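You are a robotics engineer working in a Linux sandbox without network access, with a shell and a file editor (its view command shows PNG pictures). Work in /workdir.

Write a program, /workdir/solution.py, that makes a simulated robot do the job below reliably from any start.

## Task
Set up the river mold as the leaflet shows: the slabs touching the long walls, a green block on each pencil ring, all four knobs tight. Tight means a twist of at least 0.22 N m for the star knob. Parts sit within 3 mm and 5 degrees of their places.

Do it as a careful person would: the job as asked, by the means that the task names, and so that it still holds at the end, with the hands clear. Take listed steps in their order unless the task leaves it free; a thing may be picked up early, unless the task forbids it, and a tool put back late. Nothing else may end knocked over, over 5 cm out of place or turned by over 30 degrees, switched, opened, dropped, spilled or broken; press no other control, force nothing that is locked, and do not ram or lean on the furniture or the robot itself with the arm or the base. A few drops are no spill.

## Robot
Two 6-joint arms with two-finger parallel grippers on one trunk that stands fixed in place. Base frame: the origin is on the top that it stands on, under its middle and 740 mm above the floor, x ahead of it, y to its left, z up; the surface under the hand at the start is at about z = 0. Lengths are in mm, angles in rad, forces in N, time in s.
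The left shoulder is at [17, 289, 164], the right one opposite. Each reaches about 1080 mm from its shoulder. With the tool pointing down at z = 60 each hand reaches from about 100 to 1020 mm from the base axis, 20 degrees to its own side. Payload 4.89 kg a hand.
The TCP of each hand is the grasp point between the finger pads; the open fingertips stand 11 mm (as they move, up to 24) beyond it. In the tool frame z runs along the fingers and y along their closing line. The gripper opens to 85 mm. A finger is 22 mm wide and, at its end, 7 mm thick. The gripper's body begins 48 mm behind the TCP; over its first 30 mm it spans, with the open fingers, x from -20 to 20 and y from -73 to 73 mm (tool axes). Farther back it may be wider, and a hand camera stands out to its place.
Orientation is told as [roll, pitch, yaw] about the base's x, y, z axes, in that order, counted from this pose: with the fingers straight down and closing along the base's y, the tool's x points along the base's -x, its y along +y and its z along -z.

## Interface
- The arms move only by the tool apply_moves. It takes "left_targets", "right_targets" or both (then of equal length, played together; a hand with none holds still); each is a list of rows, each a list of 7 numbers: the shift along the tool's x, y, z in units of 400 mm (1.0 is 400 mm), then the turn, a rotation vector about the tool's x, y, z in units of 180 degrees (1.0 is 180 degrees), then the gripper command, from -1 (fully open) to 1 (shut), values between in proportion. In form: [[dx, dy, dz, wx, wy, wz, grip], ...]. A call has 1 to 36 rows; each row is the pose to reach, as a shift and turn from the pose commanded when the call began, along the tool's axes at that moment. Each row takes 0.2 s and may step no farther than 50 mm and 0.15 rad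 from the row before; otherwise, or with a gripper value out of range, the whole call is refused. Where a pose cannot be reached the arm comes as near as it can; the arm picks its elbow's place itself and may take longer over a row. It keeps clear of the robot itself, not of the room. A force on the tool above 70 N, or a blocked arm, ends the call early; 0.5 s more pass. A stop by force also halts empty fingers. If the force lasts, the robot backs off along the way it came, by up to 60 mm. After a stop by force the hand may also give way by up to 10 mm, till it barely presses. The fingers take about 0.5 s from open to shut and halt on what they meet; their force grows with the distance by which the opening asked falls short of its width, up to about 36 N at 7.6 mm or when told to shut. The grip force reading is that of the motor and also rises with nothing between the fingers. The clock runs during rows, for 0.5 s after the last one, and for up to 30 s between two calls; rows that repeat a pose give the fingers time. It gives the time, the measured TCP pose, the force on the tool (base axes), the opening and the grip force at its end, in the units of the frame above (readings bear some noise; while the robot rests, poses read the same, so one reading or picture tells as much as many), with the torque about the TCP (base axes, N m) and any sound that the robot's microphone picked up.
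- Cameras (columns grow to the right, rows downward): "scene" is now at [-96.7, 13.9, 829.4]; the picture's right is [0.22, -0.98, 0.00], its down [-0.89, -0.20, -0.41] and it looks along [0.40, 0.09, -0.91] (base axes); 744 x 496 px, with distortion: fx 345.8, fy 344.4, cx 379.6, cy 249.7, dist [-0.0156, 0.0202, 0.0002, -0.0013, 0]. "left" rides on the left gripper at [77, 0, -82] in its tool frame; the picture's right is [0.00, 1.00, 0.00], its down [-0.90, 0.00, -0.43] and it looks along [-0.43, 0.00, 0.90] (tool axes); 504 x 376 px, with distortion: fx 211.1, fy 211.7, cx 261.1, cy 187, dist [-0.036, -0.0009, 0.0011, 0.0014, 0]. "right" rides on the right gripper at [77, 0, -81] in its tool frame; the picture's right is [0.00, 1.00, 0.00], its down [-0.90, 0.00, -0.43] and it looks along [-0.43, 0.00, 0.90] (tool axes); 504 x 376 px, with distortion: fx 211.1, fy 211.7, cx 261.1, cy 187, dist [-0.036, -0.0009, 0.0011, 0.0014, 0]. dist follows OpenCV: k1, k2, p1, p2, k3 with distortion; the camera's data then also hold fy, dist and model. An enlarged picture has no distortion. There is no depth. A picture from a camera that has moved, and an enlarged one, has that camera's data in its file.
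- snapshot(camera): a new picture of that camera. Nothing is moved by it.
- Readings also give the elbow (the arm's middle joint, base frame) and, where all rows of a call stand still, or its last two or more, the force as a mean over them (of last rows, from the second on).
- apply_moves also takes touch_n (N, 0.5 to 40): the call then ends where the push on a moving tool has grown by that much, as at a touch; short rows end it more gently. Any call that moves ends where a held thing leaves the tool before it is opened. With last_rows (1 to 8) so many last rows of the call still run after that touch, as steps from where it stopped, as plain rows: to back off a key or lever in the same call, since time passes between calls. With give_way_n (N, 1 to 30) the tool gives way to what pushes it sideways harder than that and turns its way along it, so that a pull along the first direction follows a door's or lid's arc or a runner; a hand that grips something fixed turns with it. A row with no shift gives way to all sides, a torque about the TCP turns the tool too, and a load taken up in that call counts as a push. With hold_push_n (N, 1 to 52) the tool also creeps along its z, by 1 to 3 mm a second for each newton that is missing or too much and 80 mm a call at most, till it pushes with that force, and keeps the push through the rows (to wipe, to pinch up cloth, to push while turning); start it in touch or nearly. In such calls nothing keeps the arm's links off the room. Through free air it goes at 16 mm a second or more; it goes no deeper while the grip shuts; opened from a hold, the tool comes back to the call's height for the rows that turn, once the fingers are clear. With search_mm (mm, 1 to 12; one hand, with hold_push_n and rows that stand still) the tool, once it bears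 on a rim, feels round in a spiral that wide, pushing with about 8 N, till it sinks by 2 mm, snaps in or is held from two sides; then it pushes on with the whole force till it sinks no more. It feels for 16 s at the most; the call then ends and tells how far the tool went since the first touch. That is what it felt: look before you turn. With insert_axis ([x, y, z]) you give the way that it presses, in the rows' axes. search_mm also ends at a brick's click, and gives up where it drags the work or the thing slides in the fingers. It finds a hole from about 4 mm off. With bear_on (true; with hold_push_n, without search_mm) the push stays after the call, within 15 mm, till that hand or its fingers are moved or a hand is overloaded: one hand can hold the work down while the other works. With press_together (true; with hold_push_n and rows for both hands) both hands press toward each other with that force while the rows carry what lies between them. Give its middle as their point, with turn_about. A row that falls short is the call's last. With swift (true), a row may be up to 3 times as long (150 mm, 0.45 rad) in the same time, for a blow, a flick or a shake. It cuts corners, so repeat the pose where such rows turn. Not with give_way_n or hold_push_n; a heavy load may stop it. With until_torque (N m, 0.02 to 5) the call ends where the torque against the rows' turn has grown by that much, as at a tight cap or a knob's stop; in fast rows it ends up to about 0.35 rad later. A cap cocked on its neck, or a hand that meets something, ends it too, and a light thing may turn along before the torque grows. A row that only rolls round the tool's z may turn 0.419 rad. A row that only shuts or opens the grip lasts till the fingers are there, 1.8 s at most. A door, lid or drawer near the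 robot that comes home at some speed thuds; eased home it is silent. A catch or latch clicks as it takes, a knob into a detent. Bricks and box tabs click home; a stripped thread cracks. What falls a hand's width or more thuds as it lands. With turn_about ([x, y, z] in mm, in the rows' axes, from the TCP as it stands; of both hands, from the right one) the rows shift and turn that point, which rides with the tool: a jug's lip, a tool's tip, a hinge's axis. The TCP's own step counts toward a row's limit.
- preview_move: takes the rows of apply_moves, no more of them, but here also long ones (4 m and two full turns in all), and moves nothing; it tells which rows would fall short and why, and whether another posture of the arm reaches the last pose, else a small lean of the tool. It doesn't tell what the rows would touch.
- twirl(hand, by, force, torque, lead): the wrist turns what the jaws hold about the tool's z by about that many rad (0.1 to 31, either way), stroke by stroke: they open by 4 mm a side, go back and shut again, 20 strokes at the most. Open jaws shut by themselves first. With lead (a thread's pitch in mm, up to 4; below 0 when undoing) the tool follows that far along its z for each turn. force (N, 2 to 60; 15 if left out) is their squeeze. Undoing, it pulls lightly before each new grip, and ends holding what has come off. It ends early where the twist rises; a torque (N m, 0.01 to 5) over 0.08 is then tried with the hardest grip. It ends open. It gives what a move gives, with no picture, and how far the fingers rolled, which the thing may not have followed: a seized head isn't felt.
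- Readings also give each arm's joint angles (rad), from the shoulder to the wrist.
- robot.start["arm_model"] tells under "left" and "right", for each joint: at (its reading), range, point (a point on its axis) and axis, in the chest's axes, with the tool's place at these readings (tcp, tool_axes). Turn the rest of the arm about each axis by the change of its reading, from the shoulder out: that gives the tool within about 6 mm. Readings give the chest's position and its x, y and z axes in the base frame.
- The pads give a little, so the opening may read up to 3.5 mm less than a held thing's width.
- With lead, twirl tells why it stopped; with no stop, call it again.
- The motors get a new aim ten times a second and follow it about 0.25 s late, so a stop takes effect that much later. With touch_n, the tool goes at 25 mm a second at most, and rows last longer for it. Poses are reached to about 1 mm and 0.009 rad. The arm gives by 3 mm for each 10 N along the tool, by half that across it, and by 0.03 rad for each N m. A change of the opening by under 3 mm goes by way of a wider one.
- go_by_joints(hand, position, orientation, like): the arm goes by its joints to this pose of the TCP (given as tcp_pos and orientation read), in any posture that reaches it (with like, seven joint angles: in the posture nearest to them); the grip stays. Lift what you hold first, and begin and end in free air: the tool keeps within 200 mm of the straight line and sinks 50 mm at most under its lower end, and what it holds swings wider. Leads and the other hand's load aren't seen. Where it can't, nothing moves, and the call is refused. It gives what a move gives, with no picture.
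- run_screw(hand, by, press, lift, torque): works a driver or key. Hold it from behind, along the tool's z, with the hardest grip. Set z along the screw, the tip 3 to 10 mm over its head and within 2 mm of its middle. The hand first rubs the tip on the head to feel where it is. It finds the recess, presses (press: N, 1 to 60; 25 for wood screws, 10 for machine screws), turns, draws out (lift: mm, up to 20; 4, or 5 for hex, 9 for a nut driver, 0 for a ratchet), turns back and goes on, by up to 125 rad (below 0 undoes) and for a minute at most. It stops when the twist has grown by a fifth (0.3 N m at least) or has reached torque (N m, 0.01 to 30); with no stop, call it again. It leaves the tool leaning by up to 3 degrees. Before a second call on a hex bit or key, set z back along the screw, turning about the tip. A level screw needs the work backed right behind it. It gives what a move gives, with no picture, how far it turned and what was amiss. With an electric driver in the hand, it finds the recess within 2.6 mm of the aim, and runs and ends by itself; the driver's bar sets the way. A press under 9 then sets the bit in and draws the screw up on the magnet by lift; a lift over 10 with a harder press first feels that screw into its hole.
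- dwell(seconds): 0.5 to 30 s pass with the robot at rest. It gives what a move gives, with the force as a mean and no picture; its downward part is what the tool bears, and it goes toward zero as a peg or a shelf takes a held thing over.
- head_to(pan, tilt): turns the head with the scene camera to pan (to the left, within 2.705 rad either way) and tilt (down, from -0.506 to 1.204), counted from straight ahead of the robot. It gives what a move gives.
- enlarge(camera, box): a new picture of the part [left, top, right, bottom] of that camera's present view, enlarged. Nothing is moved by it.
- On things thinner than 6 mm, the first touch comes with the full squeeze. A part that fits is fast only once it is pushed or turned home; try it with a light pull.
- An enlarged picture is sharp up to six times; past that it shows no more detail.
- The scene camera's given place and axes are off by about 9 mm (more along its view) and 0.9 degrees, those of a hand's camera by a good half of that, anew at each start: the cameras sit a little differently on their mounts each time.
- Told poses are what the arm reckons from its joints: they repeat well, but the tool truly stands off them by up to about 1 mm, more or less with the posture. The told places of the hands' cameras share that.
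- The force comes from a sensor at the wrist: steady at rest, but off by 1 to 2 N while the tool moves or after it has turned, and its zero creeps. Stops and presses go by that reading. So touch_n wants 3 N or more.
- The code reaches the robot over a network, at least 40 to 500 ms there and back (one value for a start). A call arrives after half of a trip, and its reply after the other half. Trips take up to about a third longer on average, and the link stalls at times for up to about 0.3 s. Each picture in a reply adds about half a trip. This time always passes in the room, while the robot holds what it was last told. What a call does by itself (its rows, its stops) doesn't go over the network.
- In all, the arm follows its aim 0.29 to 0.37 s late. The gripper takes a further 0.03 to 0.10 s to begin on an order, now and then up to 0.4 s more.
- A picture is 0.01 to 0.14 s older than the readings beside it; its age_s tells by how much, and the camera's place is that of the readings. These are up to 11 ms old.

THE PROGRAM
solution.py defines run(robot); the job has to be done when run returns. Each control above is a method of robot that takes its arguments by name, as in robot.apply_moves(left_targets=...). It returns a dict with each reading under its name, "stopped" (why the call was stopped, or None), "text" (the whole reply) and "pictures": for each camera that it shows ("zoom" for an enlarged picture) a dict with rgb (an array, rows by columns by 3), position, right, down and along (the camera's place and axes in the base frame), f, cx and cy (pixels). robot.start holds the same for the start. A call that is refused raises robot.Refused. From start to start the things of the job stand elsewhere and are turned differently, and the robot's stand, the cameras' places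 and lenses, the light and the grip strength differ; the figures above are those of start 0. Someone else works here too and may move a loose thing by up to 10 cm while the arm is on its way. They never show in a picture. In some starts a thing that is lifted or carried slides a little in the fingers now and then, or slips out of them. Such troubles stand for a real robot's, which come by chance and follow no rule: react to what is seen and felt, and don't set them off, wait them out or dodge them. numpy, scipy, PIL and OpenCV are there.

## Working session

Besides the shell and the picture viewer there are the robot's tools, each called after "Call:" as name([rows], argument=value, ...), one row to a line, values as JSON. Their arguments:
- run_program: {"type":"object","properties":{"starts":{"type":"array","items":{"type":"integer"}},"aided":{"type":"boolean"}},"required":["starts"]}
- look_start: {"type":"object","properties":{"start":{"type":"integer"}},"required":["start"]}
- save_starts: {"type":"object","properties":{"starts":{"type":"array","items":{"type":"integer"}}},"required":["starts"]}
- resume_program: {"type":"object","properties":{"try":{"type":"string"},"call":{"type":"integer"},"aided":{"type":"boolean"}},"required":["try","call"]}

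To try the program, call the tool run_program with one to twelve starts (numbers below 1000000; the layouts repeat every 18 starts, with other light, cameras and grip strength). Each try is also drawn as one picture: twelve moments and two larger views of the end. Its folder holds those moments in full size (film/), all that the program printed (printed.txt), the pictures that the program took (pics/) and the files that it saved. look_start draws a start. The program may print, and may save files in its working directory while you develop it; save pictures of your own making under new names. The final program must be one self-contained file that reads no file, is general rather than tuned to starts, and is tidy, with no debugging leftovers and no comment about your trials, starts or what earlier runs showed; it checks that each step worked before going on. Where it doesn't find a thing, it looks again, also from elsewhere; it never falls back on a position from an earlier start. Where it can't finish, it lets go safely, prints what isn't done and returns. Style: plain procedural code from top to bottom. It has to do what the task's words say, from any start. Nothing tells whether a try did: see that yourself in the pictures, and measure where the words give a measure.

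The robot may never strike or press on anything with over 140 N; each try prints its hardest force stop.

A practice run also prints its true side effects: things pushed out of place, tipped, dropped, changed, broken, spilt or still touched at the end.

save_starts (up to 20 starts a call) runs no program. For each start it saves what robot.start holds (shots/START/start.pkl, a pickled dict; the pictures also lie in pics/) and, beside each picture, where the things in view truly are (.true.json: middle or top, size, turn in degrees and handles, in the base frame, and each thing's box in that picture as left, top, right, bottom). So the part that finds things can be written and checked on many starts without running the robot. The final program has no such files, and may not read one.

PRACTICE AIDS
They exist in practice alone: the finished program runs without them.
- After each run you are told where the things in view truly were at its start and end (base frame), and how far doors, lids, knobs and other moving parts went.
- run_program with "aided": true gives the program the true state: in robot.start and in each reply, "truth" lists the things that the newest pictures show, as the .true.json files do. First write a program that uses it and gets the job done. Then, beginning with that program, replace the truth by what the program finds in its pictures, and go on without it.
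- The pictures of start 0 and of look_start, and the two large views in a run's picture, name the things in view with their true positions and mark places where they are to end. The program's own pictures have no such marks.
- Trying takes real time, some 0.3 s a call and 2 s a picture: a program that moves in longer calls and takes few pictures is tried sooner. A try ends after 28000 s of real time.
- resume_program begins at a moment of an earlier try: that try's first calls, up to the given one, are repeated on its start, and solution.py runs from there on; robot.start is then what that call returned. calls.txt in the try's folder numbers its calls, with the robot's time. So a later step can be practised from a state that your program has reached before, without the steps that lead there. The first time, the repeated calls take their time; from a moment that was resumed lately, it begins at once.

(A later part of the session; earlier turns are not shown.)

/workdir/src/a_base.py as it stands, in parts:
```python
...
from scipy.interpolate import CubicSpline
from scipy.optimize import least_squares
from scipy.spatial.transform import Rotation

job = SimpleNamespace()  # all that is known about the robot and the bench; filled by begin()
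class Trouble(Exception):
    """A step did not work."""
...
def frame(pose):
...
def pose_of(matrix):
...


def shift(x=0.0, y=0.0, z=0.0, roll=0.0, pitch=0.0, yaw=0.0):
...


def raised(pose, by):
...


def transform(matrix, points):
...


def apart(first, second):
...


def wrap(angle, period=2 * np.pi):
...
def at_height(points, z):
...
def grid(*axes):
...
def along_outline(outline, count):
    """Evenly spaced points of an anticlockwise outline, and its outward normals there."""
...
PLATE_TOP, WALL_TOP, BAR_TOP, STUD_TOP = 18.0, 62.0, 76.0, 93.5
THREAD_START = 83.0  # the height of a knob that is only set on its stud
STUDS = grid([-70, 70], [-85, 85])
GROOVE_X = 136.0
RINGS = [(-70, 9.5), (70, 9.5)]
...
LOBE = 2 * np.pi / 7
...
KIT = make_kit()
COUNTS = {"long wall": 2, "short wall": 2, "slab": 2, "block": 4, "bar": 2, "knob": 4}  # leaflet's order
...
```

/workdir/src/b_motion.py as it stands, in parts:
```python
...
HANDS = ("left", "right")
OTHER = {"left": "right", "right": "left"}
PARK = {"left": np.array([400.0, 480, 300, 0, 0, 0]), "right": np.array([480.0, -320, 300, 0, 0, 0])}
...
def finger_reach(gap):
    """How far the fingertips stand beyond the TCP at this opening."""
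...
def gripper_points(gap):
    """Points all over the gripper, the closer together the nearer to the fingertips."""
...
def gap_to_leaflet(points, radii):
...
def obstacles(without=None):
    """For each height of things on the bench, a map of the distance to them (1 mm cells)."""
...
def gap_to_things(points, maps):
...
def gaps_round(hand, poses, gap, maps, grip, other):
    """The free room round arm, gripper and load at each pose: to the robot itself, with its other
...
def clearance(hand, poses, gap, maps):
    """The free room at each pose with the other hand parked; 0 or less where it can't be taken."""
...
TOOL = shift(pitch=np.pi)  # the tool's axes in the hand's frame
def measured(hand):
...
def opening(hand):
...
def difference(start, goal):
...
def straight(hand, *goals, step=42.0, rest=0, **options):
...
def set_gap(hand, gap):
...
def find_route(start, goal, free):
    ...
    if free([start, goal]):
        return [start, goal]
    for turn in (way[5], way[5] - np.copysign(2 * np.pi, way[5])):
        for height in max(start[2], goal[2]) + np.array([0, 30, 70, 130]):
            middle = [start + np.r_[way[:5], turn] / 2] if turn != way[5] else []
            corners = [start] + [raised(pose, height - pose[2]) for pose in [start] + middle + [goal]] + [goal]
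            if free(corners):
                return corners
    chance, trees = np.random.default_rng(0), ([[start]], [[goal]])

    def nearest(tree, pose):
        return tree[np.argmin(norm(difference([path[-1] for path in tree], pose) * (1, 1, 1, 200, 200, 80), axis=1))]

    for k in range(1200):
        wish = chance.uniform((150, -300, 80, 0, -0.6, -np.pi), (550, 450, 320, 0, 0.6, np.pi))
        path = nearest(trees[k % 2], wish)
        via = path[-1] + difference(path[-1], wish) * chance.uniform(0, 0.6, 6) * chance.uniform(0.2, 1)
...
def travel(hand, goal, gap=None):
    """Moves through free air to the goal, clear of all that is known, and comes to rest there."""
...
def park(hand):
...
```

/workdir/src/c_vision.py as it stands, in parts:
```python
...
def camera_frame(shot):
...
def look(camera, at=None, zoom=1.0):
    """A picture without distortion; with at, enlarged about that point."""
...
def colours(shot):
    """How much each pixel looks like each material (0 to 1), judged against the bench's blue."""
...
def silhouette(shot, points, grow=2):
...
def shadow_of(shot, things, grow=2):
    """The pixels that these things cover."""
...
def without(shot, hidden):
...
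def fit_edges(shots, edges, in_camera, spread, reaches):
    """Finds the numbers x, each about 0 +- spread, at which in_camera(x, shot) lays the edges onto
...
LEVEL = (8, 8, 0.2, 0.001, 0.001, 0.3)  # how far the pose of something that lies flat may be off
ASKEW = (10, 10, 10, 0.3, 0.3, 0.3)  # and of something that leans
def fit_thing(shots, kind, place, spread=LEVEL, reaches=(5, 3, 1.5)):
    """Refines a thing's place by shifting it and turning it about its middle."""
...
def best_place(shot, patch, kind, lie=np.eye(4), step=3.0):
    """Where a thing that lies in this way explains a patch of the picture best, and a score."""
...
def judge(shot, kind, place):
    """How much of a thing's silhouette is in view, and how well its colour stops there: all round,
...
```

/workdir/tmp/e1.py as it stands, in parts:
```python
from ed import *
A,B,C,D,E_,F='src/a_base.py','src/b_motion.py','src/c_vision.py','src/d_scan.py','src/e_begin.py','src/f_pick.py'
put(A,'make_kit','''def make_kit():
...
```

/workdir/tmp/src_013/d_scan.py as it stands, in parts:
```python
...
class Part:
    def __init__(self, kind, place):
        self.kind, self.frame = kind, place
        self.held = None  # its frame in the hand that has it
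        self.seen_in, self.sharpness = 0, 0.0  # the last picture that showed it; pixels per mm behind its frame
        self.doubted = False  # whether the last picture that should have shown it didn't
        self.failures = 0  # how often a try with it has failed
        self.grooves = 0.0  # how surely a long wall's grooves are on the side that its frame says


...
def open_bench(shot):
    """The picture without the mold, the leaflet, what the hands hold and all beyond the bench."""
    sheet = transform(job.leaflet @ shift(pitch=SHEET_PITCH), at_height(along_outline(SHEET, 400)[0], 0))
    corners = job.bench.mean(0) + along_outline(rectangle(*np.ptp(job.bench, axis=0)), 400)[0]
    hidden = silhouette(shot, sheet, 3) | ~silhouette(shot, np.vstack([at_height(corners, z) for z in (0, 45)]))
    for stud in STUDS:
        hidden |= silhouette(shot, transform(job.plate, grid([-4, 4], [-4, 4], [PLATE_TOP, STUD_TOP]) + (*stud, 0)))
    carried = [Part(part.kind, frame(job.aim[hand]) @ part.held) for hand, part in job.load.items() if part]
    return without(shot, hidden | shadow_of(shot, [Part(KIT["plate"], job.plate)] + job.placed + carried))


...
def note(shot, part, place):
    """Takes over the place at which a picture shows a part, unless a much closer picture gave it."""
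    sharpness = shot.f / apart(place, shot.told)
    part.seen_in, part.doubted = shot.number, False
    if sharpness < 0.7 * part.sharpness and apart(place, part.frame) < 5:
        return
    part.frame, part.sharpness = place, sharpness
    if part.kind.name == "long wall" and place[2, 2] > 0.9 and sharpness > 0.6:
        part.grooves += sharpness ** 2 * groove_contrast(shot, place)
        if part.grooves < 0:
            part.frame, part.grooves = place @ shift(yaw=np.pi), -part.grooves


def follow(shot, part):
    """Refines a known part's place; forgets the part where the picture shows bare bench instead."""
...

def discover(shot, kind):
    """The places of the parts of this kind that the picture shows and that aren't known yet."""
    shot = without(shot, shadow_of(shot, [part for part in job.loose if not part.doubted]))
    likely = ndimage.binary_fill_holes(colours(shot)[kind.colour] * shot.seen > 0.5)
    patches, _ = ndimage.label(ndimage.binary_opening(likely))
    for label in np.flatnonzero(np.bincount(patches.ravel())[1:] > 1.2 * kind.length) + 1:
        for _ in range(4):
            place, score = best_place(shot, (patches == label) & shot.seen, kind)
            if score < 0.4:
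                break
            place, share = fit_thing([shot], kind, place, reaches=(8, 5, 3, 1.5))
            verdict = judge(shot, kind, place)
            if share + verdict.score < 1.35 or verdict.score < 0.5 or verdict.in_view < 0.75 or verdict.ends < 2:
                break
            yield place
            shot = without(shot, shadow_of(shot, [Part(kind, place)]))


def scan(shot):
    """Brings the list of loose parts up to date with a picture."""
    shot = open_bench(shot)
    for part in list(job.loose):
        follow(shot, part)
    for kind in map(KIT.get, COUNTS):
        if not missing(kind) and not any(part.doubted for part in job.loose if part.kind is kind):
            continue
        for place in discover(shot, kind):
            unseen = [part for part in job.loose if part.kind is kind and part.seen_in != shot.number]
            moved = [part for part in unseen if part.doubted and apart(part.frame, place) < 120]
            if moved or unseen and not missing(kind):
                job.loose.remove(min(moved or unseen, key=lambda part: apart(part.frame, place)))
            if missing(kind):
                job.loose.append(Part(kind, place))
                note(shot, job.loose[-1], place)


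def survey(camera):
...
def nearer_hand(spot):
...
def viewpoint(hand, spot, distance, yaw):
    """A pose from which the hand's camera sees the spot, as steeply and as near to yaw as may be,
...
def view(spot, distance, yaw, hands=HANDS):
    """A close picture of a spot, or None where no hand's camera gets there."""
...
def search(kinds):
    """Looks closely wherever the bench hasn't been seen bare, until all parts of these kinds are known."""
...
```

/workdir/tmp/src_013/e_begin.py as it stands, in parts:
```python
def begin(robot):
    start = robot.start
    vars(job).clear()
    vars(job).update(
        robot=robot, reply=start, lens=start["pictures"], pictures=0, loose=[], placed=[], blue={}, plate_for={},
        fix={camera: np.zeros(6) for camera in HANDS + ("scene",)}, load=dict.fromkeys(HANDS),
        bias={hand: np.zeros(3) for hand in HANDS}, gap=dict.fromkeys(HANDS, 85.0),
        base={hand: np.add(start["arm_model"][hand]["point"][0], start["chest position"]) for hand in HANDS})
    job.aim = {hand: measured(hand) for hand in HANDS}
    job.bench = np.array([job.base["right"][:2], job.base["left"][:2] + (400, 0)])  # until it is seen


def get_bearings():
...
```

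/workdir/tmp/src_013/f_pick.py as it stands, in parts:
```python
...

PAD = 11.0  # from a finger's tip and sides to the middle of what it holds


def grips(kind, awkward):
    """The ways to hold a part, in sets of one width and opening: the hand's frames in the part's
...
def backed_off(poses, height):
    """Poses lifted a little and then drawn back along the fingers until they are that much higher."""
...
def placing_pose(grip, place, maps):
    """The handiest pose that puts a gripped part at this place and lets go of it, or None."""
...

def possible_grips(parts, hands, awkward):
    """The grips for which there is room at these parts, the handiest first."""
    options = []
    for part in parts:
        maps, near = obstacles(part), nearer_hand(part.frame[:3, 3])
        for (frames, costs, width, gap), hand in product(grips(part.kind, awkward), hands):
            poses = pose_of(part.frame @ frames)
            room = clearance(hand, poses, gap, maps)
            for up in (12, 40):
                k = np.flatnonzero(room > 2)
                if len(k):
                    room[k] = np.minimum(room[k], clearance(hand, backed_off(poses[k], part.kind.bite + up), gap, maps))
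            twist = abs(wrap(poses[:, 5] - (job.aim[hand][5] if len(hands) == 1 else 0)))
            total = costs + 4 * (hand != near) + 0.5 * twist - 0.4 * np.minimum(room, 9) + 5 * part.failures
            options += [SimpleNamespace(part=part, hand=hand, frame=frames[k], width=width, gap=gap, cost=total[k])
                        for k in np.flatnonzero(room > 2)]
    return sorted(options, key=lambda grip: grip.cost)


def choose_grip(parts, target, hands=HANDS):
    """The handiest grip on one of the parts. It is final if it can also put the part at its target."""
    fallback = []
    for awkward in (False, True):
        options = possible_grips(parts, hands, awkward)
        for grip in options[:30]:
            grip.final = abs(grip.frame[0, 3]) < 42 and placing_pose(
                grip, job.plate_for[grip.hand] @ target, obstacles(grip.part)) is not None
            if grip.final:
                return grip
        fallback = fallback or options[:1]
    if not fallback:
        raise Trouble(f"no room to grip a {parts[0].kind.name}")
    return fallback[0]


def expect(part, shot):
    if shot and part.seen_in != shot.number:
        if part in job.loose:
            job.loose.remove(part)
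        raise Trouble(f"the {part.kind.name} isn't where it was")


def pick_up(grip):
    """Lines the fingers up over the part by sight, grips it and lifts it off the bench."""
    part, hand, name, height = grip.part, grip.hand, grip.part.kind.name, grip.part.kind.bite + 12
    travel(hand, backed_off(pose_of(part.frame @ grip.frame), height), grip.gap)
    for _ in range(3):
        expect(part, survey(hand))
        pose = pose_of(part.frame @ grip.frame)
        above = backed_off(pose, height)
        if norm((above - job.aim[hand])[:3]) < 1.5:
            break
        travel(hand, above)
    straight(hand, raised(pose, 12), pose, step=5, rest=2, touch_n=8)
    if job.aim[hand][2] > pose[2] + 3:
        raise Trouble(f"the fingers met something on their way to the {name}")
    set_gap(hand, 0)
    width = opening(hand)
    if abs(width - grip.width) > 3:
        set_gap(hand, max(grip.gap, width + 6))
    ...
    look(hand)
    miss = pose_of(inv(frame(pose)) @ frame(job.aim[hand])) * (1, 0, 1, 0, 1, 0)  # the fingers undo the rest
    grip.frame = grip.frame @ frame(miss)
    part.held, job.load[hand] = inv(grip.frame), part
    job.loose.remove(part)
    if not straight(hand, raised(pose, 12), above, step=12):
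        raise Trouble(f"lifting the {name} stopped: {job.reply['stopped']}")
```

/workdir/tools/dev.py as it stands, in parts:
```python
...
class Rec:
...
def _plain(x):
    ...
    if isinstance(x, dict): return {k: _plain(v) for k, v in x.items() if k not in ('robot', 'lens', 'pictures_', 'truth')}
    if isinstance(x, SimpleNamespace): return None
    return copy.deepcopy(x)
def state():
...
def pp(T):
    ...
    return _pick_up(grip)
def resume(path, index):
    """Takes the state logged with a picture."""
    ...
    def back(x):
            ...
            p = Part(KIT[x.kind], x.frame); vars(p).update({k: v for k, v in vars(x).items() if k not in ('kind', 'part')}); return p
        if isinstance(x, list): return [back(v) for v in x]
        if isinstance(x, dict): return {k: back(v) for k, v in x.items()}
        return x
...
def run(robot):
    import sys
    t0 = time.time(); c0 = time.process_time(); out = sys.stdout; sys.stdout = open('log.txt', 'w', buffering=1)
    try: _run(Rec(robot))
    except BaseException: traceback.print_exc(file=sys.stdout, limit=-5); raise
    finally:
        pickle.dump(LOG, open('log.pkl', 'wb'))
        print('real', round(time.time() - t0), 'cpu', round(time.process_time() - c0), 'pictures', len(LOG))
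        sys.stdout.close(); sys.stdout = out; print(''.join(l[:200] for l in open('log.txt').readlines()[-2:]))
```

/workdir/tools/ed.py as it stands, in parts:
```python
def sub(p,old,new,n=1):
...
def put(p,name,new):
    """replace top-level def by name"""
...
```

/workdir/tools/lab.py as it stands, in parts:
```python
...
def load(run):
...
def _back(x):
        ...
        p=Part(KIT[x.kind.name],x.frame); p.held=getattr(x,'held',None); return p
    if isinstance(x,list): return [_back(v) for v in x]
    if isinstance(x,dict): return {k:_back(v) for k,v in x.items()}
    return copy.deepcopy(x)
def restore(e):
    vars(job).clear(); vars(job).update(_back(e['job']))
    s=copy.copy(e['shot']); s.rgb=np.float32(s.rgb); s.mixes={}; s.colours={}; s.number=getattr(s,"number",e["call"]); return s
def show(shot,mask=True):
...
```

```bash
cd /workdir && cat > tmp/e2.py <<'E'
from ed import *
A,B,C,D,E_,F='src/a_base.py','src/b_motion.py','src/c_vision.py','src/d_scan.py','src/e_begin.py','src/f_pick.py'
sub(D,'''        self.held = None  # its frame in the hand that has it
''','')
sub(D,'''        self.failures = 0  # how often a try with it has failed
''','''        self.suspect = False  # whether it may have fallen over
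        self.tries = 0  # how often a hand has gone for it
''')
put(D,'missing','''def upright(part):
    return part.frame[2, 2] > 0.9999


def loose(kind):
    return [part for part in job.loose if part.kind is kind]


def carried():
    return [Part(grip.part.kind, frame(job.aim[hand]) @ inv(grip.frame)) for hand, grip in job.grip.items() if grip]


def missing(kind):
    return COUNTS[kind.name] - sum(part.kind is kind for part in job.loose + job.placed + carried())
''')
sub(D,'''    carried = [Part(part.kind, frame(job.aim[hand]) @ part.held) for hand, part in job.load.items() if part]
''','')
sub(D,'job.placed + carried))','job.placed + carried()))')
sub(D,'place[2, 2] > 0.9 and','upright(part) and')
put(D,'discover','''def discover(shot, kind, fallen):
    """The places of the parts of this kind, upright or fallen, that the picture shows and that aren't known."""
    shot = without(shot, shadow_of(shot, [part for part in job.loose if not part.doubted]))
    likely = ndimage.binary_fill_holes(colours(shot)[kind.colour] * shot.seen > 0.5)
    patches, _ = ndimage.label(ndimage.binary_opening(likely))
    lies, spread, in_view, ends = (kind.lies, ASKEW, 0.55, 1) if fallen else (kind.lies[:1], LEVEL, 0.75, 2)
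    for label in np.flatnonzero(np.bincount(patches.ravel())[1:] > 1.2 * kind.length) + 1:
        for _ in range(4):
            place, score = max([best_place(shot, (patches == label) & shot.seen, kind, lie) for lie in lies],
                               key=lambda found: found[1])
            if score < 0.4:
                break
            place, share = fit_thing([shot], kind, place, spread, (8, 5, 3, 1.5))
            verdict = judge(shot, kind, place)
            if share + verdict.score < 1.35 or verdict.score < 0.5 or verdict.in_view < in_view or verdict.ends < ends:
                break
            yield place
            shot = without(shot, shadow_of(shot, [Part(kind, place)]))
''')
put(D,'scan','''def scan(shot):
    """Brings the list of loose parts up to date with a picture."""
    shot = open_bench(shot)
    for part in list(job.loose):
        follow(shot, part)
    for fallen, kind in product([False] + [True] * (job.upset and shot.camera in HANDS), map(KIT.get, COUNTS)):
        if not missing(kind) and (fallen or not any(part.doubted for part in loose(kind))):
            continue
        for place in discover(shot, kind, fallen):
            unseen = [part for part in loose(kind) if part.seen_in != shot.number and not fallen]
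            moved = [part for part in unseen if part.doubted and apart(part.frame, place) < 120]
            if moved or unseen and not missing(kind):
                job.loose.remove(min(moved or unseen, key=lambda part: apart(part.frame, place)))
            if missing(kind):
                job.loose.append(Part(kind, place))
                job.loose[-1].suspect = job.upset
                note(shot, job.loose[-1], place)
''')
put(D,'view','''def view(spot, distance, yaw, hands=HANDS, take=survey):
    """A close picture of a spot, or None where no hand's camera gets there."""
    options = {hand: viewpoint(hand, spot, distance, yaw) for hand in hands}
    hand = min(hands, key=lambda hand: options[hand][1] + 4 * (hand != nearer_hand(spot)))
    if options[hand][1] == np.inf:
        return None
    park(OTHER[hand])
    travel(hand, options[hand][0], 85)
    return take(hand)


def examine(part):
    """Finds from three sides how a part lies that may have fallen over; forgets it if it isn't there."""
    kind, middle = part.kind, (part.frame @ part.kind.middle)[:3, 3]
    yaw = wrap(np.arctan2(part.frame[1, 0], part.frame[0, 0]), np.pi)
    shots = [view(middle, 160 + kind.length / 3, yaw + turn, take=look) for turn in (-1.57, 0, 1.57)]
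    job.loose.remove(part)
    others = [other for other in job.loose if not other.doubted]
    shots, fits = [without(open_bench(shot), shadow_of(shot, others)) for shot in shots if shot], []
    for shot, lie in product(shots, kind.lies):
        guess, score = best_place(shot, shadow_of(shot, [part], 5), kind, lie)
        for spread, bonus in ((LEVEL, 0.12), (ASKEW, 0)) * bool(score > 0.25):
            place, share = fit_thing(shots, kind, guess, spread, (12, 8, 5, 3, 1.5))
            afloat = max(0, transform(place, kind.body)[:, 2].min() - 2)
            score = np.mean([judge(other, kind, place).score for other in shots])
            fits.append((share + score + bonus - 0.03 * afloat, place))
    quality, part.frame = max(fits, key=lambda fit: fit[0], default=(0, None))
    if quality > 1.2:
        part.suspect, part.doubted, part.grooves = False, False, 0.0
        job.loose.append(part)
''')
sub(E_,'load=dict.fromkeys(HANDS),','grip=dict.fromkeys(HANDS), rings=[], upset=False,')

put(F,'grips','''def grips(kind, lie, awkward):
    """The ways to hold a part that lies like this, in sets of one width and opening: the hand's frames
    in the part's frame and how unhandy each is. The awkward ones are narrow, shallow or far off its middle."""
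    turns, pitches, offsets, bite = [0], np.arange(-3, 8 if kind.round else 6) * 0.15, [0], kind.bite
    if lie[2, 2] < 0.5 and kind.round:  # steeply, so that the wrist can turn it over
        pitches, bite = [-0.52, 1.05], 26
    elif lie[2, 2] < 0.5:  # off its middle, so that the other hand can take it over
        offsets = np.array([-32, 32] + [-55, 55] * awkward) - kind.waist
    elif kind.round:
        turns = np.arange(0, 6.2, LOBE) if kind.period else np.arange(0, 3.1, 0.26)
    else:
        offsets = [0] + [-20, 20] * (not kind.waist) + [-79, -45, 45] * awkward
    turn, flip, pitch = grid(turns, [0, np.pi], pitches).T
    rim = along_outline(kind.outline, 600)[0]
    skin = transform(lie, np.vstack([at_height(rim, z) for z in np.linspace(0, kind.height, 3)]))
    for offset, play, less in grid(offsets, [10, 6][:1 + awkward], [0, 5][:1 + awkward]):
        x = kind.waist + offset
        if abs(x) + PAD > kind.length / 2:
            continue
        across = skin[abs(skin[:, 0] - x) < PAD, 1]
        z = less + np.maximum(skin[:, 2].max() - bite + PAD, PAD * (np.cos(pitch) + abs(np.sin(pitch))) + 3)
        frames = (inv(lie) @ shift(yaw=turn) @ shift(x, (across.min() + across.max()) / 2, z, 0, pitch, flip)
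                  @ shift(z=finger_reach(np.ptp(across)) - PAD))
        costs = 6 * np.arccos(np.clip(frames[:, 2, 2], -1, 1)) + abs(pitch) + 2 * (pitch < 0)
        yield frames, costs + abs(offset) / 10 + less + 10 - play, np.ptp(across), np.ptp(across) + play
''')
put(F,'possible_grips','''def possible_grips(parts, hands, awkward):
    """The grips for which there is room at these parts, the handiest first."""
    options = []
    for part in parts:
        kind, maps, near = part.kind, obstacles(part), nearer_hand(part.frame[:3, 3])
        ways = [way for lie in kind.lies if (part.frame @ inv(lie))[2, 2] > 0.65 for way in grips(kind, lie, awkward)]
        for (frames, costs, width, gap), hand in product(ways, hands):
            poses = pose_of(part.frame @ frames)
            room = clearance(hand, poses, gap, maps)
            for up in (12, 40):
                k = np.flatnonzero(room > 2)
                if len(k):
                    room[k] = np.minimum(room[k], clearance(hand, backed_off(poses[k], kind.bite + up), gap, maps))
            twist = abs(wrap(poses[:, 5] - (job.aim[hand][5] if len(hands) == 1 else 0)))
            total = costs + 4 * (hand != near) + 0.5 * twist - 0.4 * np.minimum(room, 9) + 2 * part.tries
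            options += [SimpleNamespace(part=part, hand=hand, frame=frames[k], width=width, gap=gap, cost=total[k],
                                        final=False) for k in np.flatnonzero(room > 2)]
    return sorted(options, key=lambda grip: grip.cost)
''')
put(F,'choose_grip','''def choose_grip(parts, target, hands=HANDS):
    """The handiest grip on one of the parts, or None. It is final if it can also put the part at its target."""
    fallback = []
    for awkward in (False, True):
        options = possible_grips(parts, hands, awkward)
        for grip in [grip for grip in options if upright(grip.part) and abs(grip.frame[0, 3]) < 42][:30]:
            if target is not None:
                place = job.plate_for[grip.hand] @ target
                grip.final = placing_pose(grip, place, obstacles(grip.part)) is not None
            if grip.final:
                return grip
        fallback += options[:1]
    return fallback[0] if fallback else None
''')
sub(F,'''    grip.frame = grip.frame @ frame(miss)
    part.held, job.load[hand] = inv(grip.frame), part
    job.loose.remove(part)
    if not straight(hand, raised(pose, 12), above, step=12):
        raise Trouble(f"lifting the {name} stopped: {job.reply['stopped']}")
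''','''    grip.frame, job.grip[hand] = grip.frame @ frame(miss) @ shift(x=CLOSE_UP_ERROR), grip
    job.loose.remove(part)
    if not straight(hand, raised(pose, 12), above, step=12) or not holds(hand):
        raise Trouble(f"the {name} didn't come up with the hand")


def read_grooves(wall, hand):
    """Makes sure of the side that a long wall's grooves are on."""
    for x in (-100, 100):
        if wall.grooves < 0.2:
            expect(wall, view(transform(wall.frame, [(x, 0, 44)])[0], 150, job.aim[hand][5], [hand]))
    if wall.grooves < 0.2:
        raise Trouble("the long wall's grooves can't be made out")


def fetch(kind, target):
    """Picks up a part of this kind or, where the fingers have no room, what lies nearest to one."""
    if missing(kind):
        search([kind])
    for part in [part for part in loose(kind) if part.suspect]:
        examine(part)
    if not loose(kind):
        raise Trouble(f"no {kind.name} is to be found")
    grip = choose_grip(loose(kind), target)
    if not grip:
        wanted = KDTree(np.vstack([transform(part.frame, kind.body) for part in loose(kind)]))
        near = [part for part in job.loose if wanted.query(transform(part.frame, part.kind.body))[0].min() < 25]
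        target, grip = None, choose_grip(near, None)
    if grip:
        part, hand = grip.part, grip.hand
        part.sharpness, part.tries = 0.0, part.tries + 1
        yaw = pose_of(part.frame @ grip.frame)[5]
        expect(part, view((part.frame @ part.kind.middle)[:3, 3], 190 + part.kind.length / 5, yaw, [hand]))
        if part.kind.name == "long wall" and upright(part):
            read_grooves(part, hand)
        grip = choose_grip([part], target, [hand])
    if not grip:
        raise Trouble(f"no room to grip a {kind.name}")
    park(OTHER[grip.hand])
    pick_up(grip)
    return grip


# ---------------------------------------------------------------- putting down for a better grip

def lower(hand, pose, force, beyond=8):
    """Goes down towards the pose until something bears the hand; tells how far above the pose that is."""
    straight(hand, raised(pose, -beyond), step=5, touch_n=force)
    if job.grip[hand] and not holds(hand):
        raise Trouble(f"the {job.grip[hand].part.kind.name} slipped out of the fingers")
    return job.aim[hand][2] - pose[2]


def let_go(grip, place, parts):
    set_gap(grip.hand, grip.width + 6)
    job.grip[grip.hand], grip.part.frame = None, place
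    parts.append(grip.part)


def bare_place(grip):
    """A free and handy place on the bench for the load, as nearly upright as the grip allows."""
    kind, hand, maps = grip.part.kind, grip.hand, obstacles()
    x, y, yaw = grid(*[np.arange(low + 60, high - 60, 18) for low, high in job.bench.T], np.arange(0, 6.2, 0.39)).T
    handy = job.plate[:2, 3] + (40, 290 if hand == "left" else -290) + job.chance.uniform(-60, 60, 2)
    for lie in kind.lies[(kind.lies @ grip.frame)[:, 2, 2] > 0.45]:
        places = shift(x, y, yaw=yaw) @ lie
        poses, points = pose_of(places @ grip.frame), transform(places, kind.body[::2]) * (1, 1, 0)
        inside = np.minimum(points[..., :2] - job.bench[0], job.bench[1] - points[..., :2]).min((1, 2))
        room = np.min([gap_to_things(points, maps), gap_to_leaflet(points, 20), inside - 20], axis=0)
        costs = norm(poses[:, :2] - handy, axis=1) / 15 + 2 * abs(poses[:, 5]) - np.minimum(room, 35)
        for some in np.array_split(np.argsort(costs + 1000 * (room < 8))[:1500], 15):
            fits = np.min([clearance(hand, backed_off(poses[some], up) - raised(np.zeros(6), down), grip.gap, maps)
                           for up, down in ((12, 12), (12, -30), (60, 0))], axis=0)
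            good = some[(fits > 4) & (room[some] >= 8)]
            if len(good):
                return places[good[0]]
    raise Trouble(f"no free place for the {kind.name}")


def put_down(grip):
    part, hand = grip.part, grip.hand
    park(OTHER[hand])
    survey("scene")
    place = bare_place(grip)
    pose = pose_of(place @ grip.frame)
    travel(hand, raised(pose, 25 + part.kind.length / 10))
    look(hand)
    if lower(hand, pose, 6 if part.kind.round else 12, 3) > 14:
        raise Trouble(f"something is in the way of the {part.kind.name}")
    let_go(grip, place, job.loose)
    part.suspect = not upright(part)
    straight(hand, raised(job.aim[hand], 12), backed_off(pose, 60), step=15, rest=2)


def meeting(grip, held):
    """The poses of the giving and of the taking hand at which a part can pass from one grip to the other."""
    giver, taker, maps = grip.hand, OTHER[grip.hand], obstacles()
    x, y, z, roll, yaw = grid([-60, 40], np.arange(-350, 351, 100), [110, 170], np.arange(1, 8, 2) * np.pi / 4,
                              np.arange(12) * np.pi / 6).T
    places = shift(job.plate[0, 3] + x, job.plate[1, 3] + y, z, roll, 0, yaw) @ inv(grip.part.kind.middle)
    gives, takes = places @ grip.frame, places @ held
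    spread = (gives - takes)[:, 1, 2] * (1 if giver == "left" else -1)
    good = (gives[:, 2, 2] > 0.45) & (takes[:, 2, 2] > 0.45) & (spread > 0.9)
    gives, takes = pose_of(gives[good]), pose_of(takes[good])
    for k in np.argsort(norm(gives[:, :3] - job.aim[giver][:3], axis=1) + gives[:, 2] - 300 * spread[good]):
        give, take = gives[k], takes[k]
        gaps = [gaps_round(giver, give[None], 85, maps, grip, PARK[taker]), clearance(taker, take, 85, maps),
                gaps_round(taker, drawn_back(take)[None], 85, maps, None, give),
                gaps_round(giver, drawn_back(give)[None], 85, maps, None, take)]
        if min(gap.min() for gap in gaps) > 15:
            return give, take
    raise Trouble(f"no room to pass the {grip.part.kind.name} to the other hand")


def drawn_back(pose, by=140):
    return pose_of(frame(pose) @ shift(z=by))


def hand_over(grip):
    """Passes a long part that had fallen over to the other hand, which holds it a quarter turn more upright."""
    kind, giver, taker = grip.part.kind, grip.hand, OTHER[grip.hand]
    fingers = KDTree(transform(grip.frame, gripper_points(grip.width + 16)))
    ways = [(cost, held, width) for frames, costs, width, _ in grips(kind, kind.lies[int(grip.frame[2, 2] < -0.5)], True)
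            for held, cost in zip(frames, costs)
            if fingers.query(transform(held, gripper_points(width + 25)))[0].min() > 12]
    if not ways:
        raise Trouble(f"no room for the other hand on the {kind.name}")
    _, held, width = min(ways, key=lambda way: way[0] - way[1][0, 0] * grip.frame[0, 0])
    give, take = meeting(grip, held)
    travel(giver, give)
    check_hold(grip, look(giver), 3)
    travel(taker, drawn_back(take), min(width + 25, 85))
    look(taker)
    if straight(taker, drawn_back(take, 50)) and straight(taker, take, step=5, touch_n=10):
        set_gap(taker, 0)
    if abs(opening(taker) - width) > 4:
        set_gap(taker, min(width + 25, 85))
        straight(taker, drawn_back(take), step=20)
        raise Trouble(f"the other hand didn't get hold of the {kind.name}")
    set_gap(giver, grip.width + 16)
    job.grip = {giver: None, taker: grip}
    grip.hand, grip.frame, grip.width, grip.gap = taker, held, width, width + 10
    straight(giver, drawn_back(give), step=20, rest=2)
''')
sub(F,'''def expect(part''','''def holds(hand):
    return opening(hand) > job.grip[hand].width - 5


def check_hold(grip, shot, slack=1):
    """Makes sure by sight that the load hasn't slid in the fingers."""
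    kind = grip.part.kind
    edges = list(kind.edges)
    if kind.colour == "white":  # what is behind it may be as white
        edges[0] = SimpleNamespace(**{**vars(edges[0]), "look": "changes"})
    pads, held = inv(camera_frame(shot)) @ frame(job.aim[grip.hand]) @ shift(z=-12), shift(z=12) @ inv(grip.frame)
    (x, _, z, _, pitch, _), share = fit_edges([shot], edges, lambda slide, _: pads @ frame(slide) @ held,
                                              (3, 0.5, 4, 0.005, 0.07, 0.005), (8, 6, 4, 3, 2, 1.5))
    ahead = x + 0.9 * z * kind.round  # a small part is seen at a slant
    if share < 0.25 or max(abs(ahead) / 1.7, abs(z) / 6, abs(pitch) / 0.07) > slack:
        raise Trouble(f"the {kind.name} has slid in the fingers")


def expect(part''')
sub(F,'''what it holds
''','''what it holds
CLOSE_UP_ERROR = 0.5  # how much too far ahead a hand's camera places what is right under the fingers
''')
sub(A,'from scipy.spatial.transform','from scipy.spatial import KDTree\nfrom scipy.spatial.transform')
sub(A,'from scipy.optimize import least_squares\n','')
E
./py tmp/e2.py && cat > src/g_place.py <<'E'
# ---------------------------------------------------------------- putting parts in their places

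def line_up(hand, pose):
    """Takes the hand to a pose just below it, as exactly as the arm can."""
    for _ in range(3):
        straight(hand, pose, step=5, rest=2, touch_n=8)
        shot = look(hand)
        if norm(difference(pose, job.aim[hand])[[0, 1, 5]] * (1, 1, 80)) < 0.6:
            break
    return shot


def plate_error(shot):
    """How far from where this arm reckons it the picture shows the plate."""
    plate = job.plate_for[shot.camera]
    seen, share = fit_thing([without(shot, shadow_of(shot, job.placed + carried()))], KIT["plate"], plate,
                            (2, 2, 0.5, 0.001, 0.001, 0.002), (4, 2, 1.5))
    return (seen - plate)[:2, 3] * (share > 0.5)


def feel_in(hand, force):
    """Presses the load onto the rim that it bears on and feels round for the way in."""
    down = -(frame(job.aim[hand]) @ TOOL)[2, :3]
    play(hand, [job.aim[hand]] * 8, hold_push_n=force, search_mm=5, insert_axis=down.tolist())
    job.aim[hand] = measured(hand)


def insert(grip, place):
    """Lowers the load into its place. Tells how far above it the hand came to bear."""
    hand, kind = grip.hand, grip.part.kind
    pose, force = placing_pose(grip, place, obstacles()), 6 if kind.round else 14
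    if pose is None:
        raise Trouble(f"no room to put the {kind.name} in")
    travel(hand, raised(pose, kind.depth + 28))
    shot = look(hand)
    if kind.name == "short wall":
        pose[:2] += plate_error(shot)
    pose[:2] += (0, 1.4, -1.4)[job.misses % 3] * place[:2, 0]
    check_hold(grip, line_up(hand, raised(pose, kind.depth + 14)), 1 + job.setbacks // 3)
    height = lower(hand, pose, force)
    if height > max(3, kind.depth - 14):
        feel_in(hand, force)
        if job.aim[hand][2] - pose[2] < height - 1.5:
            height = lower(hand, np.r_[job.aim[hand][:2], pose[2:]], force)
    if not -7 < height < (3 if kind.round else 10):
        job.misses += 1
        raise Trouble(f"the {kind.name} doesn't go in")
    return height


def feel_top(hand, part):
    """Presses on a part's middle with the shut fingers. Tells how much higher than expected its top is."""
    top = transform(part.frame, [(0, 0, part.kind.height + finger_reach(0))])[0]
    pose = np.r_[top, 0, 0, job.aim[hand][5]]
    travel(hand, raised(pose, 18), 0)
    height = lower(hand, pose, 10)
    straight(hand, raised(pose, 50), rest=2)
    return height


def take_back(grip, reason):
    """Grips a part again that doesn't sit right, so that it is taken out and put in anew."""
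    pose = pose_of(grip.part.frame @ grip.frame)
    travel(grip.hand, raised(pose, 35), grip.width + 8)
    lower(grip.hand, pose, 8, 0)
    set_gap(grip.hand, 0)
    job.placed.remove(grip.part)
    job.grip[grip.hand] = grip
    raise Trouble(reason)


def push_slab(hand, slab, place):
    """Pushes a slab to its wall with the shut fingers in the river. Tells whether it touches the wall."""
    x, y, turn = grid([0, 6], np.arange(-40, -27), np.arange(-1, 3) * np.pi / 2 + 0.22).T
    poses = pose_of(slab.frame @ shift(x, y, 12 + finger_reach(0), yaw=turn))
    room = clearance(hand, poses, 0, obstacles())
    best = np.argmax(np.minimum(room, 4) - 0.3 * abs(wrap(poses[:, 5] - job.aim[hand][5])))
    if room[best] < 1:
        return False
    start, ahead = poses[best], np.r_[place[:3, 1], 0, 0, 0]
    travel(hand, raised(start, 25), 0)
    look(hand)
    straight(hand, raised(start, 14), start, step=5, touch_n=8)
    met = job.aim[hand][2] < start[2] + 4 and not straight(hand, start + 32 * ahead, step=3, touch_n=14)
    straight(hand, job.aim[hand] - 5 * met * ahead, raised(job.aim[hand] - 5 * met * ahead, 40), step=10)
    travel(hand, pose_of(frame(raised(job.aim[hand], 80)) @ shift(x=-20)), 85)
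    shot = look(hand)
    walls = [transform(wall.frame, at_height(wall.kind.outline, 44)) for wall in job.placed[:4]]
    shot = without(shot, np.any([silhouette(shot, top, 1) for top in walls], axis=0))
    slab.frame, share = max([fit_thing([shot], slab.kind, place @ shift(y=-short)) for short in (0, 6, 12, 18)],
                            key=lambda fit: fit[1])
    _, y, _, _, _, yaw = pose_of(inv(place) @ slab.frame)
    return met and share > 0.4 and y > -1.2 and abs(yaw) < 0.015


def tighten(grip, place):
    """Screws a knob down from the top of its stud. If it doesn't get tight there, it is taken off again."""
    hand, knob = grip.hand, grip.part
    pose = np.r_[place[:2, 3], THREAD_START + 4 + finger_reach(grip.width), 0, 0, job.aim[hand][5]]
    travel(hand, raised(pose, 35), grip.width + 10)
    line_up(hand, raised(pose, 22))
    lower(hand, pose, 8, 0)
    for _ in range(7):
        job.reply = job.robot.twirl(hand=hand, by=31, force=15, torque=TWIST, lead=PITCH)
        job.aim[hand], job.gap[hand] = measured(hand), opening(hand)
        tight = "torque asked" in job.reply["text"]
        if tight:
            break
        if job.aim[hand][2] < pose[2] - 5:
            straight(hand, raised(job.aim[hand], 3), rest=2)
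    straight(hand, raised(job.aim[hand], 50), rest=2)
    knob.frame = shift(z=BAR_TOP - knob.frame[2, 3]) @ knob.frame
    if feel_top(hand, knob) < 3 and tight:
        return
    travel(hand, raised(pose, 35), grip.width + 10)
    lower(hand, raised(pose, -4), 8, 0)
    for _ in range(4):
        job.reply = job.robot.twirl(hand=hand, by=-31, force=30, lead=-PITCH)
        job.aim[hand], job.gap[hand] = measured(hand), opening(hand)
        if opening(hand) < grip.width + 3:
            job.placed.remove(knob)
            grip.frame, job.grip[hand], job.gap[hand] = shift(z=4 + finger_reach(grip.width)), grip, 0
            break
    raise Trouble("a knob doesn't get tight")


def install(grip, target):
    """Puts the load in its place on the plate and checks that it sits as it should."""
    hand, part, name = grip.hand, grip.part, grip.part.kind.name
    place = job.plate_for[hand] @ target
    height = insert(grip, place)
    turn = pose_of(inv(place) @ frame(job.aim[hand]) @ inv(grip.frame))[5]
    let_go(grip, place @ shift(yaw=turn), job.placed)
    straight(hand, raised(job.aim[hand], 10), raised(job.aim[hand], 70), step=15, rest=2)
    if height > 2 and not part.kind.round and feel_top(hand, part) > 2.5:
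        take_back(grip, f"the {name} isn't right down")
    if name == "slab":
        if not any(push_slab(hand, part, place @ shift(y=SLAB_PUSH)) for _ in range(3)):
            raise Trouble("the slab doesn't touch its wall")
        job.rings += [inv(job.plate_for[hand]) @ part.frame @ shift(*ring, part.kind.height) for ring in RINGS]
    if name == "block":
        part.frame, share = fit_thing([look(hand)], part.kind, part.frame, reaches=(8, 5, 3, 1.5))
        if share < 0.4 or apart(part.frame, place) > 2.2:
            take_back(grip, "the block isn't on its ring")
    if name == "knob":
        tighten(grip, place)


E
cat > src/h_run.py <<'E'
# ---------------------------------------------------------------- the job

def steps():
    """What goes where on the plate, in the leaflet's order."""
    for yaw in (np.pi, 0):
        yield "long wall", shift(yaw=yaw) @ shift(0, 85, PLATE_TOP)
    for x in (GROOVE_X, -GROOVE_X):
        yield "short wall", shift(x, 0, PLATE_TOP, yaw=np.pi / 2)
    for yaw in (np.pi, 0):
        yield "slab", shift(yaw=yaw) @ shift(0, 43.5 - SLAB_PUSH, PLATE_TOP)
    for ring in job.rings[::-1]:
        yield "block", ring
    for x in (70, -70):
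        yield "bar", shift(x, 0, WALL_TOP, yaw=np.pi / 2)
    for x, y in STUDS[::-1]:
        yield "knob", shift(x, y, THREAD_START)


def get_clear(hand):
    """Lifts the hand straight out of the mold, or backs it off the bench."""
    pose = job.aim[hand]
    if (abs(transform(inv(job.plate), [pose[:3]])[0, :2]) < (165, 110)).all():
        goals = [raised(pose, max(0, 170 - pose[2]))]
    else:
        goals = [raised(pose, 12), backed_off(pose, 100 - pose[2])] if pose[2] < 88 else [pose]
    for _ in range(2):
        if straight(hand, *goals, step=5, rest=2, touch_n=30):
            break
    if job.grip[hand] and not holds(hand):
        job.grip[hand] = None


def free_hands():
    """After a setback: takes the hands clear, puts down what they hold and looks at what is there now."""
    for hand in HANDS:
        get_clear(hand)
    for hand in HANDS:
        if job.grip[hand]:
            put_down(job.grip[hand])


def set_up(kind, target):
    """Gets one part to its place, beginning anew after each setback."""
    job.setbacks, job.misses, count = 0, 0, len(job.placed)
    for _ in range(12):
        try:
            if job.setbacks:
                free_hands()
            grip = fetch(kind, target)
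            if grip.final:
                return install(grip, target)
            if grip.frame[2, 2] < 0.3 and not grip.part.kind.round:
                hand_over(grip)
            put_down(grip)
        except (Trouble, job.robot.Refused) as trouble:
            print(f"Setback: {trouble}")
            job.setbacks, job.upset = job.setbacks + 1, True
            if len(job.placed) > count:
                break
    raise Trouble(f"a {kind.name} can't be put in its place")


def stand_clear():
    """Lets go of what the hands hold, on the bench or on what is right below, and parks them."""
    for action in [free_hands] + [lambda hand=hand: leave(hand) for hand in HANDS]:
        try:
            action()
        except (Trouble, job.robot.Refused) as trouble:
            print(f"Setback: {trouble}")


def leave(hand):
    if job.grip[hand]:
        straight(hand, raised(job.aim[hand], 20 - job.aim[hand][2]), step=5, touch_n=8)
        let_go(job.grip[hand], frame(job.aim[hand]) @ inv(job.grip[hand].frame), job.loose)
        get_clear(hand)
    park(hand)


def run(robot):
    begin(robot)
    to_do = [name for name, count in COUNTS.items() for _ in range(count)]
    try:
        get_bearings()
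        search([KIT[name] for name in COUNTS])
        for name, target in steps():
            set_up(KIT[name], target)
            to_do.remove(name)
    except (Trouble, robot.Refused) as trouble:
        print(f"Stopped: {trouble}")
    stand_clear()
    print("Not in place: " + ", ".join(to_do) if to_do else "The mold is set up.")


E
cat > tmp/e3.py <<'E'
from ed import *
A='src/a_base.py'
sub(A,'STUDS = grid','PITCH = 1.25\nTWIST = 0.35  # N m; well over the 0.22 that counts as tight\nSLAB_PUSH = 19.0  # a slab is set down this far from its wall, which leaves room for a finger\nSTUDS = grid')
sub('tools/dev.py','''    if isinstance(x, SimpleNamespace): return None
''','''    if isinstance(x, SimpleNamespace): return SimpleNamespace(**_plain(vars(x)))
''')
sub('tools/dev.py','''        if isinstance(x, list): return [back(v) for v in x]
''','''        if isinstance(x, SimpleNamespace): return SimpleNamespace(**back(vars(x)))
        if isinstance(x, list): return [back(v) for v in x]
''')
sub('tools/dev.py','''def resume(''','''import sys
def _watch(name, show):
    """Prints some of a function's local values when it ends."""
    f = globals()[name]
    def g(*a, **k):
        box = {}
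        def prof(fr, ev, arg):
            if ev == 'call' and fr.f_code is f.__code__: box['f'] = fr; sys.setprofile(None)
        sys.setprofile(prof)
        try: return f(*a, **k)
        finally:
            sys.setprofile(None)
            try: print(name.upper(), *eval(show, {**globals(), **box['f'].f_locals}))
            except Exception as e: print(name.upper(), '?', repr(e))
    globals()[name] = g
_watch('check_hold', "(kind.name, np.round([x, z, np.degrees(pitch), ahead, share], 2))")
_watch('plate_error', "((seen - plate)[:2, 3], round(share, 2))")
_watch('insert', "(kind.name, round(height, 1))")
_watch('feel_top', "(part.kind.name, round(height, 1))")
_watch('push_slab', "(met, pp(inv(place) @ slab.frame), round(share, 2))")
_watch('install', "(name, (part.frame - place)[:2, 3], round(share, 2) if name == 'block' else '')")
_watch('examine', "(kind.name, round(quality, 2), pp(part.frame @ kind.middle), sorted([round(f[0], 2) for f in fits])[-6:])")
_watch('put_down', "(part.kind.name, pp(place), pp(pose))")
def resume(''')
sub('tools/dev.py',"print(''.join(l[:200] for l in open('log.txt').readlines()[-2:]))","print(''.join(l[:160].rstrip() + '\\n' for i, l in enumerate(open('log.txt').readlines()[::-1]) if i < 2 or l.startswith('Setback'))[:900])")
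sub('tools/lab.py','''    if isinstance(x,list): return [_back(v) for v in x]
''','''    if isinstance(x,SimpleNamespace): return SimpleNamespace(**_back(vars(x)))
    if isinstance(x,list): return [_back(v) for v in x]
''')
sub('tools/lab.py','''vars(job).update(_back(e['job']))
''','''vars(job).update(upset=False,chance=np.random.default_rng(0),setbacks=0,misses=0); vars(job).update(_back(e['job']))
    if hasattr(job,'load'): job.grip={h:p and SimpleNamespace(part=p,hand=h,frame=inv(p.held),width=opening(h),gap=opening(h)+10) for h,p in job.load.items()}
''')
sub('src/e_begin.py','    job.aim = {','    job.chance = np.random.default_rng(0)\n    job.aim = {')
sub('src/b_motion.py','chance, trees = np.random.default_rng(0), (','chance, trees = job.chance, (')
E
./py tmp/e3.py; printf '\n\n' >> src/f_pick.py; ./build.sh; tail -c 200 src/f_pick.py | cat -A | tail -6; cat tmp/t7.py; cat tmp/lay.py
```

```text
    grip.hand, grip.frame, grip.width, grip.gap = taker, held, width, width + 10$
    straight(giver, drawn_back(give), step=20, rest=2)$
$
$
$
$
# offline grasp planning over all layouts
from lab import *
from lay import layout
L=load('010_start1')
def targets():
    T=[('long wall',shift(0,85*s,18,yaw=np.pi*(s<0))) for s in (-1,1)]+[('short wall',shift(136*s,0,18,yaw=np.pi/2)) for s in (-1,1)]
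    T+=[('slab',shift(0,24.5*s,18,yaw=np.pi*(s<0))) for s in (-1,1)]+[('block',shift(x,y*53/85,38)) for x,y in STUDS]
    T+=[('bar',shift(70*s,0,62,yaw=np.pi/2)) for s in (-1,1)]+[('knob',shift(x,y,83)) for x,y in STUDS]
    return T
class Fake:
    def __init__(s,d): s.start=d
    def snapshot(s,camera): return s.start
def fplay(hand,path,**k):
    job.aim[hand]=path[-1].copy(); job.rows+=len(path); return True
S.play=fplay
import os; V=os.environ.get('V')
_tr=travel
def travel(h,goal,gap=None):
    try: _tr(h,goal,gap)
    except Trouble:
        if V:
          print('from',pp(job.aim[h]),'to',pp(goal)); load=job.load[h]; wide=opening(h) if load else max(job.gap[h], gap or 0)
          print(why(h,[job.aim[h],goal],wide,obstacles(),load))
        raise
for s in map(int,sys.argv[1:]):
    d=pickle.load(open(f'shots/{s}/start.pkl','rb')); begin(Fake(d)); shot=look('scene'); find_bench(shot); find_plate(shot)
    job.plate=shift(368,91-50*(s==14),yaw=np.pi/2); calibrate_scene(shot); find_bench(shot); find_leaflet(shot)
    job.plate_for=dict.fromkeys(HANDS,job.plate); job.aim={h:PARK[h].copy() for h in HANDS}; job.rows=0
    job.loose=[Part(p.kind,p.frame@shift(yaw=-np.pi/2*p.kind.round)) for p in map(from_truth,layout(s))]
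    t=time.time(); out=[]
    for name,T in targets():
        parts=[p for p in job.loose if p.kind.name==name]
        fin=job.plate@T@shift(y=19*(name=='slab'))
        if not parts: job.placed.append(Part(KIT[name],fin)); continue
        try: c=choose_grip(parts,T)
        except Trouble:
            out.append(('NOGRIP',name,[pp(p.frame)[:2] for p in parts])); job.loose.remove(parts[0]); job.placed.append(Part(KIT[name],fin)); continue
        p,h,g=c.part,c.hand,c.frame; P=pose_of(p.frame@g); G=pp(g)
        if not c.final or c.cost>3: out.append(('final' if c.final else 'RELOC',name,round(c.gap-c.width),G,round(c.cost)))
        if abs(G[4])>20 or h!=('left' if name in('long wall','slab') else 'right') or (abs(G[0])>10 and name!='slab'): out.append((name,h,P[:2].round(),'pitch',round(G[4]),'yaw',round(np.degrees(P[5])),round(G[0])))
        try:
            park(OTHER[h]); v,cost=viewpoint(h,(p.frame@p.kind.middle)[:3,3],190+p.kind.length/5,P[5])
            if cost>4: out.append(('view',name,cost))
            if cost<99: travel(h,v,85)
            travel(h,backed_off(P,p.kind.bite+12),c.gap)
            job.loose.remove(p); p.held=inv(g); job.load[h]=p; job.reply[h+'_grip_width']=c.width
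            if c.final: Q=placing_pose(c,job.plate@T,obstacles()); travel(h,raised(Q,{'long wall':76,'short wall':44,'slab':44,'block':24,'bar':32,'knob':11}[name]+22))
        except Trouble as e:
            out.append(('TROUBLE',name,str(e))); job.aim[h]=PARK[h].copy()
            if p in job.loose: job.loose.remove(p)
        job.load[h]=None; p.frame=fin; job.placed.append(p)
    print(s,round(time.time()-t),job.rows,*out,sep='\n   ' if out else ' ',flush=True)
from lab import *
import json
def layout(s):
    T={}
    for f in glob.glob(f'shots/{s}/**/*.true.json',recursive=True):
        d=json.load(open(f)); d=d if isinstance(d,list) else d.get('things',d)
        for t in d:
            if t['name'] in NAMES: T[t['name'],tuple(t['centre'])]=t
    return list(T.values())
if __name__=='__main__':
    for s in range(18):
        L=layout(s); print(s,len(L),' '.join(n+':'+' '.join('(%d,%d,%d)'%(*t['centre'][:2],t['yaw']) for t in L if NAMES[t['name']]==n) for n in COUNTS))
    print(L[0])
```

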